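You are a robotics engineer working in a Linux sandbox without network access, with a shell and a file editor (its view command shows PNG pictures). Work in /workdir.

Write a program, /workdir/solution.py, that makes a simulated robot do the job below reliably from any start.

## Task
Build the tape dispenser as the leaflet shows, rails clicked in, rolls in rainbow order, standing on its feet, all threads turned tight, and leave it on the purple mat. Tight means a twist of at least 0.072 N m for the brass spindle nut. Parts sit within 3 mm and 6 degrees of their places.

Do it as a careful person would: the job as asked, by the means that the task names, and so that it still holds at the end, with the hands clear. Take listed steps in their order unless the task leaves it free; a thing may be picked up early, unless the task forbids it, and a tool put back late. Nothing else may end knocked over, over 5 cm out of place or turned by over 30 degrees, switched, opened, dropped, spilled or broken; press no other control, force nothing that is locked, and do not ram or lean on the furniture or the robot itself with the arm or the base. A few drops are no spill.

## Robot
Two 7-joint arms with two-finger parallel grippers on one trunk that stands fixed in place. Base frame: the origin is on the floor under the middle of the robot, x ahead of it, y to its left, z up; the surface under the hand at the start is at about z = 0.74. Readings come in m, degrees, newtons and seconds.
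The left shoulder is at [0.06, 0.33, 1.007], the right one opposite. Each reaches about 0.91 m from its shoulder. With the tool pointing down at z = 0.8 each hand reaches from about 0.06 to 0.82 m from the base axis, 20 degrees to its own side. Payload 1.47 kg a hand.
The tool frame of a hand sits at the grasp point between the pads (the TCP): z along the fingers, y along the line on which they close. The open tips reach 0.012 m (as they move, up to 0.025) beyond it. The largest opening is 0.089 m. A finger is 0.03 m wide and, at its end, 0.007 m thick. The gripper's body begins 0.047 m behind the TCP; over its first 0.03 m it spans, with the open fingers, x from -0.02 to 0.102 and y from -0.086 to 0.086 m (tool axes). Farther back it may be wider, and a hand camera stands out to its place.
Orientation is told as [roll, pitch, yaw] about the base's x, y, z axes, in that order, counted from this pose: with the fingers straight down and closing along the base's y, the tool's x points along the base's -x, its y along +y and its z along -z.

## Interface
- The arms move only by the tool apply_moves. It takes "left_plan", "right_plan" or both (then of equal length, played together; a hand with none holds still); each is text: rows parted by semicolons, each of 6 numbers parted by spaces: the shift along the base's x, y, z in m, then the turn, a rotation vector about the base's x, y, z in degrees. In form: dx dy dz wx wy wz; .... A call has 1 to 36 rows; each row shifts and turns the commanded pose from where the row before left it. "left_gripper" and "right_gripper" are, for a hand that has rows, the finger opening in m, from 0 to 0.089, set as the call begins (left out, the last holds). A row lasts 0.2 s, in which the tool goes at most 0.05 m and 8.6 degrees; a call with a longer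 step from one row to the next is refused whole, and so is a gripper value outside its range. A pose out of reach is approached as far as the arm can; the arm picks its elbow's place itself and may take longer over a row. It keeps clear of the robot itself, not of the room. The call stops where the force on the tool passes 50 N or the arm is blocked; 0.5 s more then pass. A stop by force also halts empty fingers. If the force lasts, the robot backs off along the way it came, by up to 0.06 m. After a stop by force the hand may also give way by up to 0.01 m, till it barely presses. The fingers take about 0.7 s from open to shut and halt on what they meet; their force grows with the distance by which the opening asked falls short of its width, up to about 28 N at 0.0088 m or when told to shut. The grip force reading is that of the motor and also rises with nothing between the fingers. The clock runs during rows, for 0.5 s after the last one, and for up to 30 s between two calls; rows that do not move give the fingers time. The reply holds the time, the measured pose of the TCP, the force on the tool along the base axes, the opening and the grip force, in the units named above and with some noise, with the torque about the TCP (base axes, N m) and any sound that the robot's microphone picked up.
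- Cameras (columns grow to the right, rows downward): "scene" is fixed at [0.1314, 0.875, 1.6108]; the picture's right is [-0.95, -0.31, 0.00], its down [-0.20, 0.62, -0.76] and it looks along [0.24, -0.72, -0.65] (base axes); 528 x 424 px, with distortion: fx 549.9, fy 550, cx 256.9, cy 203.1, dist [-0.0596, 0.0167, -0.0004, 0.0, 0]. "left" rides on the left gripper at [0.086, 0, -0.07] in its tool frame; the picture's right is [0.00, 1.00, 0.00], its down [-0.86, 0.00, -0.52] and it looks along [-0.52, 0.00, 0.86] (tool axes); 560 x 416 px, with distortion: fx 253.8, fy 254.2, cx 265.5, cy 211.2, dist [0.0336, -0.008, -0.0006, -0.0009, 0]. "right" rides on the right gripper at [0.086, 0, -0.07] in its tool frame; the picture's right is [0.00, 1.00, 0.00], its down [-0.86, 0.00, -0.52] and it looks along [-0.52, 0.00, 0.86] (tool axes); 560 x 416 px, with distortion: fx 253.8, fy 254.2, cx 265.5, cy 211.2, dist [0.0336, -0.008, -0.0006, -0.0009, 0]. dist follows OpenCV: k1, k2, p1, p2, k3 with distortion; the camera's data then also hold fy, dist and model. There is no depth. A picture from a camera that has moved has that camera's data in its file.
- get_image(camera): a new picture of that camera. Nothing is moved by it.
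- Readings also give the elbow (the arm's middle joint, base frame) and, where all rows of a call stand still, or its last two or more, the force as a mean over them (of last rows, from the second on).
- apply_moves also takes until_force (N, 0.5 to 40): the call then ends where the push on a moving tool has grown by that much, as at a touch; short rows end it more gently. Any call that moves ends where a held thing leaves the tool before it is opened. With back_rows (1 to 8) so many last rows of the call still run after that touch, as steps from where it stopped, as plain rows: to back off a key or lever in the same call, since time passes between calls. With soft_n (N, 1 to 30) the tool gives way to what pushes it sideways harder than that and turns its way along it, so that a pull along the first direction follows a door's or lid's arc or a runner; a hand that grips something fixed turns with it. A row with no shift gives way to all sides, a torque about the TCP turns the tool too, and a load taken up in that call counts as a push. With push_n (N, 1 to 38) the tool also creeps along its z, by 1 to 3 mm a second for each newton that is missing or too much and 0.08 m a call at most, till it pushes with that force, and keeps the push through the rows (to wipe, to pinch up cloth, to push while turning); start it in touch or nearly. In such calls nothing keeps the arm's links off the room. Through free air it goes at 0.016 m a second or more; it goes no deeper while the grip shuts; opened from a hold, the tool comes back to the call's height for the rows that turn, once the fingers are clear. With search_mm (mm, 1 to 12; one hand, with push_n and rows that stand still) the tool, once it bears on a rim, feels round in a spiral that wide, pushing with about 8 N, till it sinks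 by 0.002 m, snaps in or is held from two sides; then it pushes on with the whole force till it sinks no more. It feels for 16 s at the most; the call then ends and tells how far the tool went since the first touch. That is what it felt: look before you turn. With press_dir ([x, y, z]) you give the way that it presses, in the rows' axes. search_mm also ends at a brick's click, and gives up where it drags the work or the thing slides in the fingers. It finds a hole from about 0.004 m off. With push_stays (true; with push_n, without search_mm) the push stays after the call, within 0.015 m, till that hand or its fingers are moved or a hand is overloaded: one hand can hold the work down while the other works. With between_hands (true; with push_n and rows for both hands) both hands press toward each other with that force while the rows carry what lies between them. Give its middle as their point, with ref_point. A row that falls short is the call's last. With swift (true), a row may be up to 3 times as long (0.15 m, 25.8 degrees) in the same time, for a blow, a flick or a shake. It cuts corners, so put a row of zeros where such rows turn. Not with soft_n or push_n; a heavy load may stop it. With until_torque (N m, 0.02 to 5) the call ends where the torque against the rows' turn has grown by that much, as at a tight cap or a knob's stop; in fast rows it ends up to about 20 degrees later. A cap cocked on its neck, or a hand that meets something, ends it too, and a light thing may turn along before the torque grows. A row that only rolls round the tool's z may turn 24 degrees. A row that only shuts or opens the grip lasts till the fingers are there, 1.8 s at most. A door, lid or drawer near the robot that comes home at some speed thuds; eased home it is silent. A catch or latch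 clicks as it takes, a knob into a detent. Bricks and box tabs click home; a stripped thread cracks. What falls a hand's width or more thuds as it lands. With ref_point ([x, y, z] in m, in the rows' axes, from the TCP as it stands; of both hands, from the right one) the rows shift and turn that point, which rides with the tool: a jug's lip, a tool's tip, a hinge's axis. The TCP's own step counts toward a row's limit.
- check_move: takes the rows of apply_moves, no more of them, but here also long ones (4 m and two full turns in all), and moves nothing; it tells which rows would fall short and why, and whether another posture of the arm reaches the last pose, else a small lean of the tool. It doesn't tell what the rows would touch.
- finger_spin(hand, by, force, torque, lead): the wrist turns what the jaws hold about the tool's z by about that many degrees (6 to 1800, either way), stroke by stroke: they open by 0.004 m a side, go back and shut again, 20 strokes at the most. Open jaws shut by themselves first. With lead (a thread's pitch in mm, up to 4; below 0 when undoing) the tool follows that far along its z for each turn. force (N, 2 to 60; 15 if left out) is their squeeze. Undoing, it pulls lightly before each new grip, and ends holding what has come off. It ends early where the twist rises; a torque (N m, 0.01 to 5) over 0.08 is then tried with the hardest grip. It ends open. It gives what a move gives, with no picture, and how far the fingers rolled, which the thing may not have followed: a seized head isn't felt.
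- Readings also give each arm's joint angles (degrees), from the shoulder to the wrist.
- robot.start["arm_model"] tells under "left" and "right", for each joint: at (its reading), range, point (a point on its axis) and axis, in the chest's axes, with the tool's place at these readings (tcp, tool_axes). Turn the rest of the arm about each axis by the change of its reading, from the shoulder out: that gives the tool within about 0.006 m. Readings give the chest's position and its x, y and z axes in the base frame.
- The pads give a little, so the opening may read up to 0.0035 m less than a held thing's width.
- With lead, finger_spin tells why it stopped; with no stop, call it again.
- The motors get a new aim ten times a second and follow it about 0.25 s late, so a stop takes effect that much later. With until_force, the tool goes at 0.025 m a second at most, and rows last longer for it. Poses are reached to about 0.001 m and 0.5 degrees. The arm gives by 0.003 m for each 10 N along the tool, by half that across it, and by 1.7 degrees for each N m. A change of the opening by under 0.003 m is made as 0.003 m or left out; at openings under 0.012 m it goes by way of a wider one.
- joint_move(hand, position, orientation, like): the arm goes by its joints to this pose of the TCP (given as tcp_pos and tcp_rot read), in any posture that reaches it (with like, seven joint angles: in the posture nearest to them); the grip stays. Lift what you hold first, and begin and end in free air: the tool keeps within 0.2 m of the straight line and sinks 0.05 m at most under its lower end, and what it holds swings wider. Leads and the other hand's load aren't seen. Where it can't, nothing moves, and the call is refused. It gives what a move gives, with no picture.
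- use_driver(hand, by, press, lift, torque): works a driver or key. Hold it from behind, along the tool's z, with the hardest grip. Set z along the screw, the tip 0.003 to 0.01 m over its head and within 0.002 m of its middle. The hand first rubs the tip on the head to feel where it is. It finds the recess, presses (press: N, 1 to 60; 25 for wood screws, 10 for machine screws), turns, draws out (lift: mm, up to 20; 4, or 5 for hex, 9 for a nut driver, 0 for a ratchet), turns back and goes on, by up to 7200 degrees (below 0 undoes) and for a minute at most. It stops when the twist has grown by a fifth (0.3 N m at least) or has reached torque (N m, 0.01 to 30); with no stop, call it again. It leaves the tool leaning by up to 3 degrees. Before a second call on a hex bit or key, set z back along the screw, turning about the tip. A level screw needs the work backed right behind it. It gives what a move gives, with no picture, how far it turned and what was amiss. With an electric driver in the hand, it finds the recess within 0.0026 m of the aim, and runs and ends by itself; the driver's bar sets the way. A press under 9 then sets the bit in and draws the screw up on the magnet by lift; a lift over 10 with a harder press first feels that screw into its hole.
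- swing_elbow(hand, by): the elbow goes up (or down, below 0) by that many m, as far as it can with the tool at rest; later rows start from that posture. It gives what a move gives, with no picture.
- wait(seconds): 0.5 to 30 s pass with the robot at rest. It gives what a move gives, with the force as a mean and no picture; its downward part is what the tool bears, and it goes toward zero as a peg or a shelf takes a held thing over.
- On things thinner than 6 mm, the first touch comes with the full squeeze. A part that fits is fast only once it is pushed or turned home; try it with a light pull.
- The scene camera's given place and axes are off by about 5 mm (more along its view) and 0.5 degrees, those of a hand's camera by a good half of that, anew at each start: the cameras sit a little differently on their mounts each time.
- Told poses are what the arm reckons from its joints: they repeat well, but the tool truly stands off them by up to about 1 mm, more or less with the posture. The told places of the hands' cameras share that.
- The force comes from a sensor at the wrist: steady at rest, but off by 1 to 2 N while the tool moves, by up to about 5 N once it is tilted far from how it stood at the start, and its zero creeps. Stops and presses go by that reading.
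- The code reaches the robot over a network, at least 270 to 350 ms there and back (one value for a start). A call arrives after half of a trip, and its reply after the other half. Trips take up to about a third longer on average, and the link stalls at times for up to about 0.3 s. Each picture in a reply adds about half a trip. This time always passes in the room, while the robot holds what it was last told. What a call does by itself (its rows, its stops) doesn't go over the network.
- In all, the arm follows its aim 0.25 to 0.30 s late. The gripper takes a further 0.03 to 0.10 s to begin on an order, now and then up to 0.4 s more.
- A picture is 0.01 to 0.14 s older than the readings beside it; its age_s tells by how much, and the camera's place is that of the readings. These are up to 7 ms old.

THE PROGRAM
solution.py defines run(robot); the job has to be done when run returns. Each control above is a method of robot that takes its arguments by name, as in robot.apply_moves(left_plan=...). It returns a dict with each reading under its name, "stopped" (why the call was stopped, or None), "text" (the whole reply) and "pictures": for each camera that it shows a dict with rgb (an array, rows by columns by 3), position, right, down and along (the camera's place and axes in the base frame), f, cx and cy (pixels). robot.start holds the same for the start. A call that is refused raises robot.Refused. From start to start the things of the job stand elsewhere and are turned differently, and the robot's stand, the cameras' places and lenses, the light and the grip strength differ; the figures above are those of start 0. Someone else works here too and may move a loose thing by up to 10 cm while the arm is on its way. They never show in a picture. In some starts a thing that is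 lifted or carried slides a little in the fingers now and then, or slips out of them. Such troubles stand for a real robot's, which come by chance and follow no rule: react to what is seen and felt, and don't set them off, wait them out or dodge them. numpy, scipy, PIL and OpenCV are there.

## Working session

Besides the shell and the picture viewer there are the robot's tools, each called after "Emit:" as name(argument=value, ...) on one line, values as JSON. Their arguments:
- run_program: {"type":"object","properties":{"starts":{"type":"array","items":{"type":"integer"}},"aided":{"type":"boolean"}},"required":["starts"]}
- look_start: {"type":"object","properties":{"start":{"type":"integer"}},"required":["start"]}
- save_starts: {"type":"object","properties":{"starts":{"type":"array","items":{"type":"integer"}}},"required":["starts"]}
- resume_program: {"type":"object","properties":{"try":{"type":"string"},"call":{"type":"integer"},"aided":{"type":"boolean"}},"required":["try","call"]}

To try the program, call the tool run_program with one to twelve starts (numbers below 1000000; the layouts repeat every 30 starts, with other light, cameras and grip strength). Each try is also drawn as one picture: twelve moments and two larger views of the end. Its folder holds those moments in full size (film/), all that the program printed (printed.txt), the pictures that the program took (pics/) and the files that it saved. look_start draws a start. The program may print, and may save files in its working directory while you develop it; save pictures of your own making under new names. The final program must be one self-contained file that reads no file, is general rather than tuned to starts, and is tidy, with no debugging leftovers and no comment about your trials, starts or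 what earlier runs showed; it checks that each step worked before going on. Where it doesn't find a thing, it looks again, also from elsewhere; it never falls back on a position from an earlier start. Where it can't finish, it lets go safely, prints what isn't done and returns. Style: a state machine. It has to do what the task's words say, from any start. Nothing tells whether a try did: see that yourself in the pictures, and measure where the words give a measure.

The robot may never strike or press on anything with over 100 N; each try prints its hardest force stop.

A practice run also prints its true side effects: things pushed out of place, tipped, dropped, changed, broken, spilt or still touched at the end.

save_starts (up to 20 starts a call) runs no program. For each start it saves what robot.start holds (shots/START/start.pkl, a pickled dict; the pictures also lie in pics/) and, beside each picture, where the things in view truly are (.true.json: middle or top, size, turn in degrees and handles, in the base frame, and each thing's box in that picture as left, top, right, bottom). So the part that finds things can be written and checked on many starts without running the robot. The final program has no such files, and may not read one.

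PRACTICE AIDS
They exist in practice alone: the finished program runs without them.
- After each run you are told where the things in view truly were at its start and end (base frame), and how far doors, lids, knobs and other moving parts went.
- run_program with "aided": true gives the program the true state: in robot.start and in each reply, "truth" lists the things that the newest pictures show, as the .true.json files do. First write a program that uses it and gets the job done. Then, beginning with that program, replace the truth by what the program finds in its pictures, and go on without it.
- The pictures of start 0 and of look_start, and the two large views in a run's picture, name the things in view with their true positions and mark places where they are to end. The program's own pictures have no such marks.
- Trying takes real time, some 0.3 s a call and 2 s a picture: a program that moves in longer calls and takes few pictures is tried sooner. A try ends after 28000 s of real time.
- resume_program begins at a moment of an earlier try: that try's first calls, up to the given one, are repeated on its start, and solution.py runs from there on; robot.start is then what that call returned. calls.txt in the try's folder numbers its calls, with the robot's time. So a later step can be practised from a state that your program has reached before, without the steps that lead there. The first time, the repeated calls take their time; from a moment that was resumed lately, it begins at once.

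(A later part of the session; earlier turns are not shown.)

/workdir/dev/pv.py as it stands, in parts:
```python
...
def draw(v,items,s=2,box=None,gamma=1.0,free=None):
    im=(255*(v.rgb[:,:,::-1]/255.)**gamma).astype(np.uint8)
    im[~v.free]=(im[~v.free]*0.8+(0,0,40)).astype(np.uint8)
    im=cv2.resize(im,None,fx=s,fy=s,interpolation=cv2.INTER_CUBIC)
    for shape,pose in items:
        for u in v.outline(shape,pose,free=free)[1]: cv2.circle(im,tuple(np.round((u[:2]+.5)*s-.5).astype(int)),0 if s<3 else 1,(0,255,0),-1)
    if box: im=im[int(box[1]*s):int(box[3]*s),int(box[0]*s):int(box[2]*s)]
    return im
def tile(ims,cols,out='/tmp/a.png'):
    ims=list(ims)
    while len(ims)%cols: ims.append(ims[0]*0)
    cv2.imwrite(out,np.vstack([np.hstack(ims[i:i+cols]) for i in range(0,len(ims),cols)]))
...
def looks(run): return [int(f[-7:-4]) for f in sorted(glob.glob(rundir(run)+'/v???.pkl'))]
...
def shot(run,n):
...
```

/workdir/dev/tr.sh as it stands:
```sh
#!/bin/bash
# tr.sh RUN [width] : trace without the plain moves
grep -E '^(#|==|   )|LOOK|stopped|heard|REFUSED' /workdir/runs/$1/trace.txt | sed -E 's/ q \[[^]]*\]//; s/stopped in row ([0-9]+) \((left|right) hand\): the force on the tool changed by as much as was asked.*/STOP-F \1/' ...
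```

View /workdir/runs/023_start25/film.png

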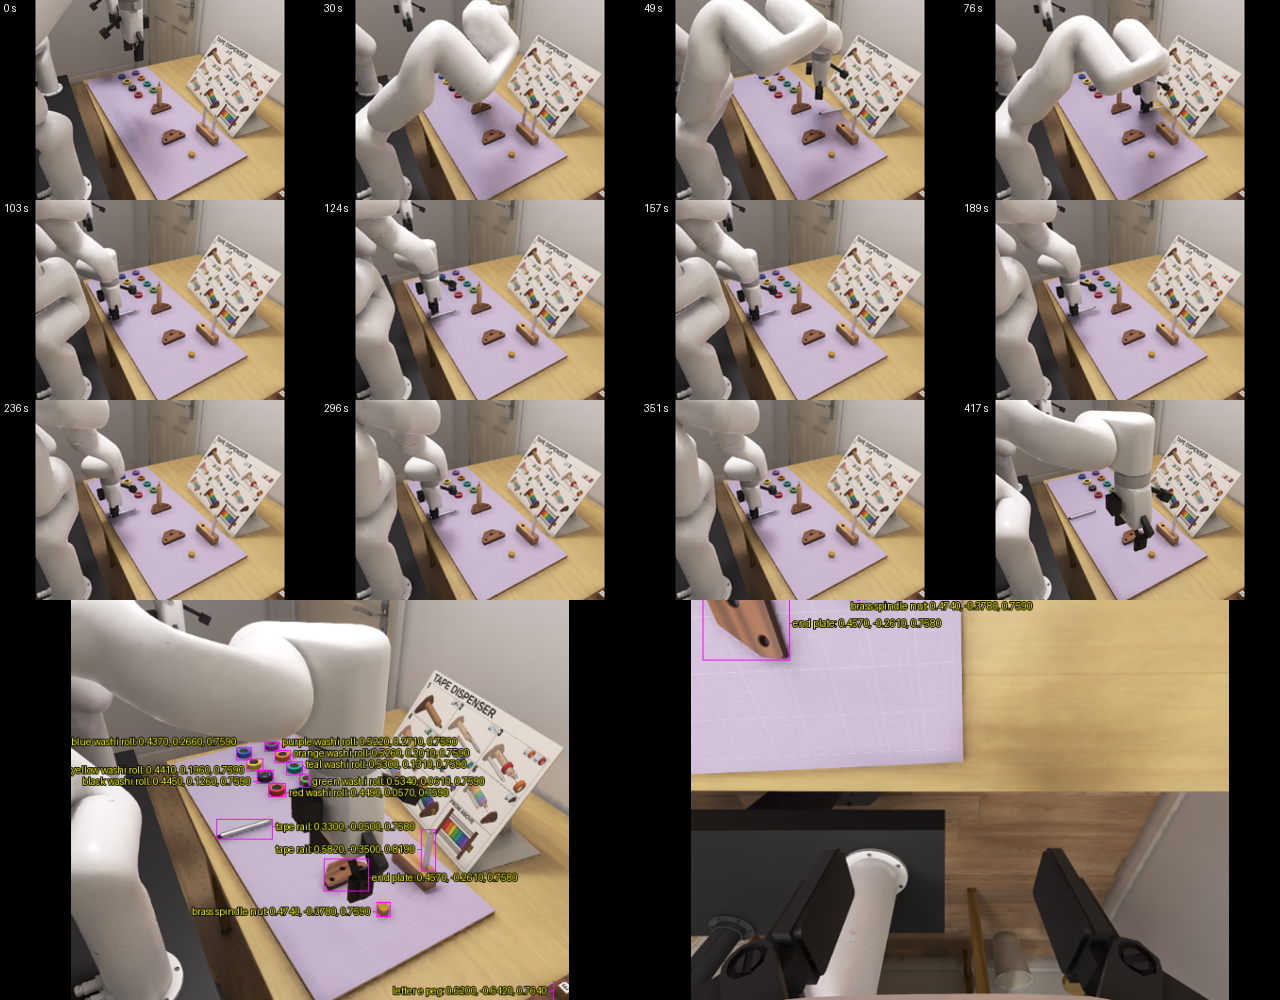

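```bash
cd /workdir && dev/tr.sh 023_start9 190 | sed -n '/DROP/,$p' | grep -v STOP-F | head -42; echo ......; dev/tr.sh 023_start9 190 | sed -n '/DROP second/,$p' | head -60; grep -E '^32[3-7] ' runs/023_start9/trace.txt | cut -c1-420
```

```text
# DROP first rail 0.67 [ 0.5299 -0.1195  0.7698]
# Setback: the right hand did not get through.
== RECOVER after call 23 t54 cpu 2
== FIT after call 23 t54 cpu 3
25 LOOK right first rail err [  0.2   0.5 -18.2] tilt 1/0.0
   gauge first rail 0.76 0.77 0.79 0.37 99 [ 0.2 -0.   0.4] [-0.   0.4  0. ] err [ -0.3   0.7 -17.8] tilt 1/0.4
   settle frame True 0.98 raw 0.98 moved [ 0.2 -0.2  0. ] err [-0.4 -0.  -0.5] tilt 0/0.0 yaw -1.0/-0.8
# Setback: the first rail does not go on.
== RECOVER after call 61 t108 cpu 3
== FIT after call 61 t108 cpu 3
64 LOOK right first rail err [  1.2  -1.1 -13.3] tilt 1/0.2
   gauge first rail 0.83 0.76 0.86 0.45 98 [0.3 0.2 1.2] [-0.4  0.5  0. ] err [  0.8  -0.2 -12. ] tilt 1/0.6
   settle frame True 0.98 raw 0.98 moved [-1.2  0.7  0. ] err [ 0.8  0.3 -0.5] tilt 0/0.0 yaw -1.0/-1.0
# Setback: the first rail does not go on.
== RECOVER after call 96 t156 cpu 3
== FIT after call 96 t156 cpu 3
98 LOOK right first rail err [  1.3   0.5 -10.9] tilt 2/0.7
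   gauge first rail 0.83 0.87 0.81 0.50 98 [ 0.2 -0.1 -0.9] [ 0.1  0.8 -0. ] err [  0.5   0.8 -11.7] tilt 2/0.4
   settle frame True 1.00 raw 1.00 moved [-0.6 -0.6  0. ] err [ 0.4  0.9 -0.5] tilt 0/0.0 yaw -2.0/-1.5
# Setback: the first rail does not go on.
== RECOVER after call 132 t205 cpu 4
== FIT after call 132 t205 cpu 4
134 LOOK right first rail err [  1.1  -0.1 -11. ] tilt 1/0.6
   gauge first rail 0.77 0.81 0.81 0.41 96 [ 0.4 -0.1  0.9] [ 0.1  0.8 -0. ] err [  0.1   0.2 -10.1] tilt 1/0.2
   settle frame True 0.98 raw 0.98 moved [-2.7  1.2  0. ] err [ 0.1 -0.3 -0.5] tilt 0/0.0 yaw -2.0/-1.8
# Setback: the first rail does not go on.
== RECOVER after call 165 t250 cpu 4
== FIT after call 165 t250 cpu 4
167 LOOK right first rail err [ 1.1  0.2 -9.6] tilt 2/0.4
   gauge first rail 0.77 0.82 0.79 0.43 100 [ 0.4 -0.   1.2] [-0.1  0.8  0. ] err [ 0.3  0.8 -8.4] tilt 2/0.5
   settle frame True 0.99 raw 0.99 moved [-1.2 -0.3  0. ] err [ 0.3 -0.  -0.5] tilt 0/0.0 yaw -2.0/-1.8
# Setback: the first rail does not go on.
== RECOVER after call 190 t286 cpu 5
== FIT after call 190 t286 cpu 5
192 LOOK right first rail err [-0.4  1.1 -8.9] tilt 1/0.1
   gauge first rail 0.82 0.85 0.81 0.36 105 [0.2 0.  1.4] [ 0.  1. -0.] err [-1.3  1.6 -7.5] tilt 1/1.0
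   settle frame True 0.99 raw 0.99 moved [-2.8  0.9  0. ] err [ 0.1  0.1 -0.5] tilt 0/0.0 yaw -3.0/-2.3
# Setback: the first rail does not go on.
== RECOVER after call 216 t324 cpu 5
== FIT after call 216 t324 cpu 5
218 LOOK right first rail err [-1.5  1.4 -7. ] tilt 1/0.2
   gauge first rail 0.84 0.83 0.81 0.42 107 [0.  0.  0.7] [ 0.   0.5 -0. ] err [-1.9  1.6 -6.3] tilt 1/0.6
......
# DROP second rail 0.21 [ 0.5295 -0.2678  0.8051]
# Setback: the second rail slipped out of the fingers.
== RECOVER after call 292 t450 cpu 7
== SURVEY after call 293 t451 cpu 7
295 LOOK right None 
   settle second rail True 0.77 0.71  [ 0.5192 -0.2688  0.758 ] err [ 0.8  0.3 -0.2] tilt 90/90.0
== FETCH after call 295 t457 cpu 7
298 LOOK left None 
   settle frame True 0.93 raw 0.93 moved [-3.3  0.4  0. ] err [ 0.3  1.  -0.5] tilt 0/0.0 yaw -2.0/-1.6
300 LOOK left None 
   settle frame True 0.94 raw 0.94 moved [0.8 1.2 0. ] err [-0.5 -0.2 -0.5] tilt 0/0.0 yaw -2.0/-1.3
   calibrate 0.95 1023 [-0.2  1.1  0.3] [-0.23  0.14  0.39]
== FETCH after call 300 t473 cpu 8
302 LOOK left None 
   settle second rail False 0.00 raw 0.00  
   LOSE second rail
# Setback: the second rail is not where it was.
== RECOVER after call 302 t477 cpu 9
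== SURVEY after call 302 t477 cpu 9
305 LOOK right None 
   settle second rail True 0.73 0.77 0.75  [ 0.1684 -0.2111  0.758 ] err [ 289.6 -119.8   -0.2] tilt 90/90.0
== FETCH after call 305 t487 cpu 10
308 LOOK left None 
   settle second rail False 0.00 raw 0.30  
   LOSE second rail
# Setback: the second rail is not where it was.
== RECOVER after call 308 t497 cpu 11
== SURVEY after call 308 t497 cpu 11
311 LOOK right None 
   settle second rail True 0.69 0.65  [ 0.16   -0.3728  0.758 ] err [297.8  41.8  -0.2] tilt 90/90.0
== FETCH after call 311 t506 cpu 13
314 LOOK left None 
   settle second rail True 0.65 0.78 0.72 raw 0.71 moved [  3.7 153.9   0. ] err [ 313.5 -108.8   -0.2] tilt 90/90.0
316 LOOK left None 
   settle second rail False 0.00 raw 0.57  
   LOSE second rail
# Setback: the second rail is not where it was.
== RECOVER after call 316 t523 cpu 15
== SURVEY after call 316 t523 cpu 15
319 LOOK right None 
   settle second rail True 0.69 0.69 0.65  [ 0.1555 -0.3537  0.758 ] err [297.8  22.8  -0.2] tilt 90/90.0
== FETCH after call 319 t533 cpu 17
322 LOOK left None 
   settle second rail False 0.00 raw 0.64  
   LOSE second rail
# Setback: the second rail is not where it was.
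== RECOVER after call 322 t545 cpu 17
== SURVEY after call 322 t545 cpu 17
# Setback: the right hand did not get through.
== RECOVER after call 325 t556 cpu 17
== SURVEY after call 325 t556 cpu 17
# Setback: the right hand did not get through.
== RECOVER after call 327 t558 cpu 17
== SURVEY after call 327 t558 cpu 17
# Setback: the right hand did not get through.
== RECOVER after call 329 t560 cpu 17
== SURVEY after call 329 t560 cpu 17
# Setback: the right hand did not get through.
== RECOVER after call 331 t563 cpu 17
== SURVEY after call 331 t563 cpu 17
323 t552 apply l 24 {} [0.3292, 0.4627, 1.0012] [-0.2, 0.1, -179.7] F [0.1, 0.2, 0.4] T [-0.04, 0.02, 0.0] w 0.0288 0.1 q [61, -79, -49, 137, -51, 107, 29]  
324 t555 apply r 10 {'right_gripper': 0.089} [0.193, -0.2965, 1.0193] [-0.1, 16.5, 179.8] F [-0.2, -0.6, -0.3] T [0.08, -0.04, 0.03] w 0.0888 0.0 q [-124, 94, 174, 161, -20, 103, 50]  ["right hand out of reach, approached as far as the arm can: row 8 (row 8: the arm would meet the robot's body; short by 0.007 m and 1.0 degrees)"]
325 t556 apply r 2 {} [0.1921, -0.2959, 1.0197] [-0.2, 16.5, 179.8] F [-0.1, -0.5, -0.3] T [0.07, -0.03, 0.03] w 0.0888 0.1 q [-124, 94, 174, 161, -20, 103, 50]  ["right hand out of reach, approached as far as the arm can: row 1 (row 1: the arm would meet the robot's body; short by 0.006 m and 0.0 degrees)"]
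326 t557 apply r 4 {'right_gripper': 0.089} [0.192, -0.2961, 1.0206] [-0.2, 16.5, 179.8] F [0.1, -0.3, -0.4] T [0.05, 0.01, 0.02] w 0.0888 0.1 q [-124, 94, 174, 161, -20, 103, 50]  ["right hand out of reach, approached as far as the arm can: row 2 (row 2: the arm would meet the robot's body; short by 0.005 m and 1.0 degrees)"]
327 t558 apply r 2 {} [0.192, -0.2961, 1.0205] [-0.2, 16.5, 179.8] F [0.2, -0.4, -0.5] T [0.06, 0.01, 0.02] w 0.0888 0.0 q [-124, 94, 174, 161, -20, 103, 50]  ["right hand out of reach, approached as far as the arm can: row 1 (row 1: the arm would meet the robot's body; short by 0.006 m and 1.0 degrees)"]
```

```bash
cd /workdir && cat > /tmp/u11.py <<'P'
exec(open('/tmp/u2.py').read())
ims=[]; R='023_start9'
ns=looks(R)
for n in(25,295,302,305,311,314):
    v=shot(R,n); nxt=shot(R,ns[ns.index(n)+1]).table; r=v.table.rails[0 if n<100 else 1]
    p=v.tool@v.grip if v.load else (nxt.rails[1].pose or nxt.rails[1].last_seen)
    im=draw(v,[(r.shape,p)],1.25); ims.append(im)
tile(ims,3)
P
python /tmp/u11.py
```

```text
(no output)
```

View /tmp/a.png

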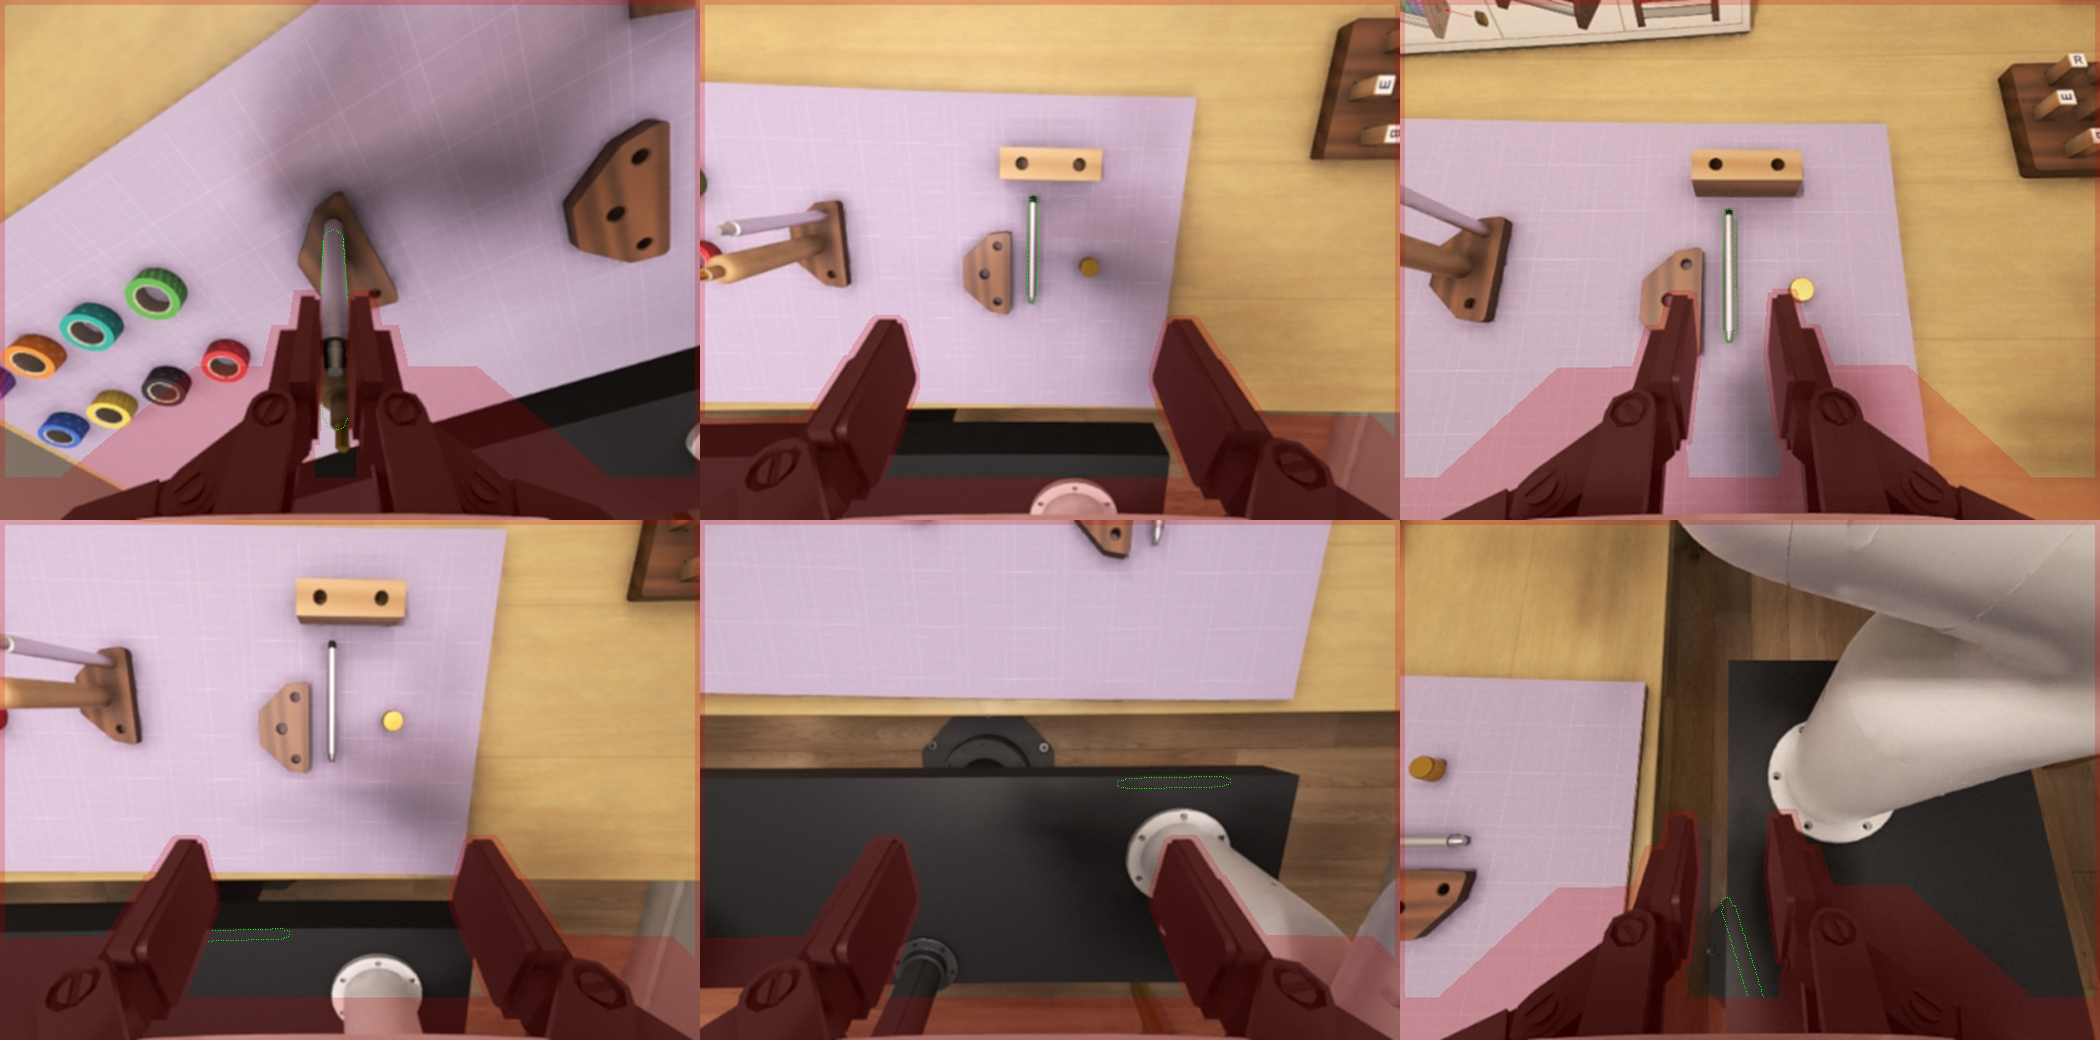

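```bash
cd /workdir && ls src dev && wc -l src/* && cat src/a_geometry.py src/b_*.py
```

```text
dev:
_state.py
cam.py
d1.py
drop.py
dv.py
e1.py
e10.py
e11.py
e2.py
e3.py
e4.py
e5.py
e6.py
e7.py
e8.py
e9.py
fit.py
geo_fit.py
kin.py
lib0.py
lib1.py
mkstate.py
model0.py
plan.py
pv.py
sub.py
sum.sh
tr.sh
trace.py

src:
a_geometry.py
b_shapes.py
c_vision.py
d_search.py
e_arm.py
f_parts.py
g_table.py
h_hands.py
i_steps.py
  114 src/a_geometry.py
  186 src/b_shapes.py
  272 src/c_vision.py
   78 src/d_search.py
  216 src/e_arm.py
  196 src/f_parts.py
  152 src/g_table.py
  178 src/h_hands.py
  377 src/i_steps.py
 1769 total
"""Builds the washi tape dispenser with a two-armed robot.

The work is a state machine that follows the leaflet: rails, rolls, end plate, nut, and
then the dispenser is turned onto its feet. Parts are found in the hand cameras' pictures
by fitting their outlines. Lengths are in metres and angles in degrees unless noted.
"""
import collections
import contextlib
import copy
import enum
import functools
import itertools

import cv2
import numpy as np
from scipy.ndimage import gaussian_filter1d
from scipy.optimize import minimize
from scipy.spatial import ConvexHull, cKDTree
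from scipy.spatial.transform import Rotation

# ----------------------------------------------------------------------------- geometry

EX, EY, EZ = np.eye(3)
TOOL_DOWN = np.diag([-1.0, 1.0, -1.0])


def vec(*values):
    return np.array(values, float)


def norm(v):
    return np.linalg.norm(v, axis=-1)


def unit(v):
    return v / (norm(v)[..., None] + 1e-12)


def turn(rotvec):
    """Rotation matrix of a rotation vector in degrees."""
    return cv2.Rodrigues(np.radians(np.asarray(rotvec, float)))[0]


def rotvec_of(R):
    return Rotation.from_matrix(R).as_rotvec(degrees=True)


def wrap(angle, period=360.0):
    return (angle + period / 2) % period - period / 2


def bearing(v):
    return float(np.degrees(np.arctan2(v[1], v[0])))


def angle_between(a, b):
    return float(np.degrees(np.arccos(np.clip(unit(a) @ unit(b), -1, 1))))


def tool_axes(side, lean=0.0):
    """The tool pointing down with its camera at the bearing side, fingers leaning that way."""
    return turn(EZ * (side + 180)) @ TOOL_DOWN @ turn(EY * lean)


def swing_of(R):
    """The shortest turn that leans a tool from straight down to these axes."""
    return unit(np.cross(-EZ, R[:, 2])) * angle_between(-EZ, R[:, 2])


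def side_of(R):
    """The bearing of the tool's camera once the tool is swung back to straight down."""
    return bearing(turn(-swing_of(R)) @ R[:, 0])


class Pose:
    """A rigid placement. pose @ pose composes, pose(points) maps points out of the frame."""

    def __init__(self, p=(0, 0, 0), R=np.eye(3)):
        self.p, self.R = np.array(p, float), np.array(R, float)

    def __call__(self, points):
        return np.asarray(points, float) @ self.R.T + self.p

    def __matmul__(self, other):
        return Pose(self(other.p), self.R @ other.R)

    def inverse(self):
        return Pose(-self.p @ self.R, self.R.T)

    def shifted(self, shift):
        return Pose(self.p + shift, self.R)

    def raised(self, height):
        return self.shifted(EZ * height)

    def turned(self, rotvec, pivot=None):
        R, pivot = turn(rotvec), self.p if pivot is None else pivot
        return Pose(pivot + R @ (self.p - pivot), R @ self.R)

    def backed(self, distance):
        return self.shifted(-distance * self.axis)

    @property
    def axis(self):
        return self.R[:, 2]

    @property
    def yaw(self):
        return bearing(self.R[:, 0])

    @property
    def tilt(self):
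        return angle_between(self.axis, EZ)


# ------------------------------------------------------------------------------- shapes

MAT_TOP = 0.752
PLATE_THICK = 0.012
RAIL_HOLES = (vec(0.033, -0.015, 0), vec(-0.033, -0.015, 0))
FOOT_EDGE, HEAD_EDGE = -0.030, 0.024
SPINDLE_SHOULDER, SPINDLE_TOP = 0.120, 0.141
RAIL_LENGTH, RAIL_SEAT = 0.126, 0.004
SOCKETS = (vec(0, 0.028, RAIL_SEAT), vec(0, -0.028, RAIL_SEAT))
RAILS_WIDTH = 0.078
BLOCK_TOP = 0.036
ROLL_RADIUS, ROLL_HEIGHT = 0.020, 0.015
NUT_HEIGHT, NUT_PITCH = 0.014, 0.001
RAINBOW = ("red", "orange", "yellow", "green", "teal", "blue", "purple")

# Middle and half width of hue, and least saturation, in a picture balanced on the mat.
COLOURS = {
    "red": (354, 15, 0.30), "orange": (26, 11, 0.36), "yellow": (51, 13, 0.26),
    "green": (112, 32, 0.18), "teal": (178, 22, 0.20), "blue": (226, 20, 0.28),
    "purple": (272, 20, 0.30), "wood": (14, 19, 0.17), "brass": (38, 20, 0.38),
}


def ring(radius, z, n=36):
    a = np.arange(n) * 2 * np.pi / n
    return np.c_[radius * np.cos(a), radius * np.sin(a), np.full(n, z)]


def rounded(corners, radius):
    """A convex polygon with its corners rounded."""
    corners, points = np.array(corners, float), []
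    for i, corner in enumerate(corners):
        a, b = unit(corners[i - 1] - corner), unit(corners[(i + 1) % len(corners)] - corner)
        half = np.arccos(a @ b) / 2
        middle = corner + unit(a + b) * radius / np.sin(half)
        first, last = (corner + d * radius / np.tan(half) - middle for d in (a, b))
        points += [middle + radius * unit(first + (last - first) * t) for t in np.linspace(0, 1, 5)]
    return np.array(points)


class Solid:
    """A convex piece of a thing. A flat one is a mark on a face, such as a rim."""

    def __init__(self, vertices, colour=None, flat=False):
        self.vertices, self.colour, self.flat = np.array(vertices, float), colour, flat
        if not flat:
            self.planes = np.unique(np.round(ConvexHull(self.vertices).equations, 6), axis=0)

    def crossing(self, eye, points):
        """Whether the rays from eye (at 0) through points (at 1) meet the solid, and where."""
        gap = self.planes[:, :3] @ eye + self.planes[:, 3] + 1e-4
        rate = (points - eye) @ self.planes[:, :3].T
        t = -gap / np.where(np.abs(rate) < 1e-12, 1e-12, rate)
        enter = np.where(rate < 0, t, -np.inf).max(1)
        leave = np.where(rate >= 0, t, np.inf).min(1)
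        return (enter < leave) & (leave > 0), enter

    def moved(self, pose):
        solid = copy.copy(self)
        solid.vertices = pose(self.vertices)
        if not self.flat:
            normals = self.planes[:, :3] @ pose.R.T
            solid.planes = np.c_[normals, self.planes[:, 3] - normals @ pose.p]
        return solid

    def faces(self, eye):
        """Whether it shows to the eye. A mark does from the side on which its corners run anticlockwise."""
        a, b, c = self.vertices[:3]
        return not self.flat or np.cross(b - a, c - b) @ (eye - a) > 0


def lathe(profile, colour=None):
    return Solid(np.vstack([ring(r, z) for r, z in profile]), colour)


def disc(radius, z, colour=None):
    return Solid(ring(radius, z), colour, flat=True)


def prism(outline, low, high, colour=None):
    return Solid(np.vstack([np.c_[outline, np.full(len(outline), z)] for z in (low, high)]), colour)


def box(xs, ys, zs, colour=None):
    return Solid([(x, y, z) for x in xs for y in ys for z in zs], colour)


def placed(shape, pose):
    return [solid.moved(pose) for solid in shape]


PLATE_OUTLINE = rounded([(-0.050, FOOT_EDGE), (0.050, FOOT_EDGE), (0.046, -0.006), (0.018, HEAD_EDGE),
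                         (-0.018, HEAD_EDGE), (-0.046, -0.006)], 0.0047)
SPINDLE_PROFILE = [(0.0115, PLATE_THICK), (0.0115, 0.1167), (0.010, 0.1185)]
SPINDLE = [lathe(SPINDLE_PROFILE)]
PLATE = [prism(PLATE_OUTLINE, 0, PLATE_THICK, "wood")]
FRAME = PLATE + [lathe(SPINDLE_PROFILE, "wood"),
                 lathe([(0.005, 0.1185), (0.005, 0.1306), (0.004, 0.1316)], "wood"),
                 lathe([(0.003, 0.1316), (0.003, SPINDLE_TOP - 0.001), (0.002, SPINDLE_TOP)], "brass")]
RAIL = [lathe([(0.006, 0.008), (0.006, 0.116)]),
        lathe([(0.004, 0.116), (0.004, 0.123), (0.0026, RAIL_LENGTH)]),
        lathe([(0.003, 0.0), (0.004, 0.002), (0.004, 0.008)])]
# A rail mirrors what is around it. Only when it lies does its middle strip have a colour of its own.
LYING_RAIL = [lathe([(0.0045, 0.010), (0.0045, 0.115)], "steel"), lathe([(0.004, 0.0), (0.004, 0.008)], "dark")] + RAIL[:2]
BLOCK = [box((-0.015, 0.015), (-0.05, 0.05), (0, BLOCK_TOP), "wood")]
NUT = [lathe([(0.0108, 0), (0.0108, NUT_HEIGHT - 0.0008), (0.010, NUT_HEIGHT)], "brass"),
       disc(0.010, NUT_HEIGHT, "brass")]
ROLLS = {colour: [lathe([(ROLL_RADIUS, 0), (ROLL_RADIUS, ROLL_HEIGHT)], colour), disc(0.0133, ROLL_HEIGHT)]
         for colour in RAINBOW + ("black",)}
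ENVELOPE = [prism(PLATE_OUTLINE, 0, SPINDLE_SHOULDER + PLATE_THICK + NUT_HEIGHT)]
FOOTPRINT = np.array([(x, FOOT_EDGE, z) for x in (-0.05, 0.05) for z in (0, SPINDLE_SHOULDER + PLATE_THICK)])

FULL_OPEN = 0.089


def tip_reach(opening):
    """How far the finger tips lie beyond the TCP: the fingers swing on links."""
    return 0.055 * np.sqrt(1 - (opening / 0.110 - 0.149) ** 2) - 0.0290


@functools.lru_cache(maxsize=64)
def fingers(opening):
    """The fingers in the tool's frame, and the links that carry them."""
    tip, blades, links = tip_reach(opening), [], []
    root = tip - 0.040
    pad = rounded([(-0.0149, root), (0.0149, root), (0.0149, tip - 0.0015), (-0.0149, tip - 0.0015)], 0.0032)
    back = rounded([(-0.0156, root), (0.0156, root), (0.0156, tip), (-0.0156, tip)], 0.004)
    for sign in (-1, 1):
        def across(*depths):
            return [sign * (opening / 2 + d) for d in depths]
        blades += [Solid([(x, y, z) for x, z in pad for y in across(0.0002, 0.0022)], "dark"),
                   Solid([(x, y, z) for x, z in back for y in across(0.0022, 0.0075)], "dark"),
                   box((-0.0062, 0.0062), across(0.0022, 0.0154), (root, tip - 0.0106), "dark")]
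        knuckle = [(y, z) for y in across(0.002, 0.030) for z in (tip - 0.051, tip - 0.039)]
        pivots = [(sign * y, -0.067) for y in (0.005, 0.068 + 0.2 * opening)]
        links.append(Solid([(x, y, z) for x in (-0.018, 0.018) for y, z in knuckle + pivots]))
    return blades, links


def slab(outline, half_width):
    """A piece of the gripper from its outline as seen along the closing line."""
    return Solid([(x, y, z) for x, z in outline for y in (-half_width, half_width)])


BODY = [slab([(-0.020, -0.047), (0.031, -0.047), (0.038, -0.15), (-0.038, -0.15)], 0.051),
        slab([(0.073, -0.078), (0.098, -0.064), (0.109, -0.089), (0.086, -0.105), (0.033, -0.130)], 0.015),
        slab([(-0.057, -0.080), (-0.030, -0.080), (-0.030, -0.125), (-0.057, -0.125)], 0.025),
        lathe([(0.055, -0.30), (0.055, -0.145)])]


def gripper(opening):
    return sum(fingers(opening), BODY)


def cloud(shape, spacing=0.005):
    """Points along the edges of a shape's pieces, for telling how near it comes to the hand."""
    points = []
    for solid in shape:
        if not solid.flat:
            for triangle in solid.vertices[ConvexHull(solid.vertices).simplices]:
                for a, b in zip(triangle, np.roll(triangle, 1, 0)):
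                    points.append(np.linspace(a, b, 2 + int(norm(b - a) / spacing)))
    points = np.vstack(points)
    return points[np.unique(np.round(points / spacing), axis=0, return_index=True)[1]]


def clearance(solids, pose, points):
    """The least distance from the solids, placed at the pose, to the points (0.1 at most)."""
    local, least = pose.inverse()(points), 0.1
    for solid in solids:
        if not solid.flat:
            near = local[((local > solid.vertices.min(0) - least) & (local < solid.vertices.max(0) + least)).all(1)]
            if len(near):
                least = min(least, (near @ solid.planes[:, :3].T + solid.planes[:, 3]).max(1).min())
    return least


def lowest(solids, pose):
    return min(pose(solid.vertices)[:, 2].min() for solid in solids)


def above(solids, level):
    """The corners of what stands out above a level, of each upright solid that does."""
    return [np.maximum(solid.vertices, (-np.inf, -np.inf, level)) for solid in solids
            if solid.vertices[:, 2].max() > level]
```

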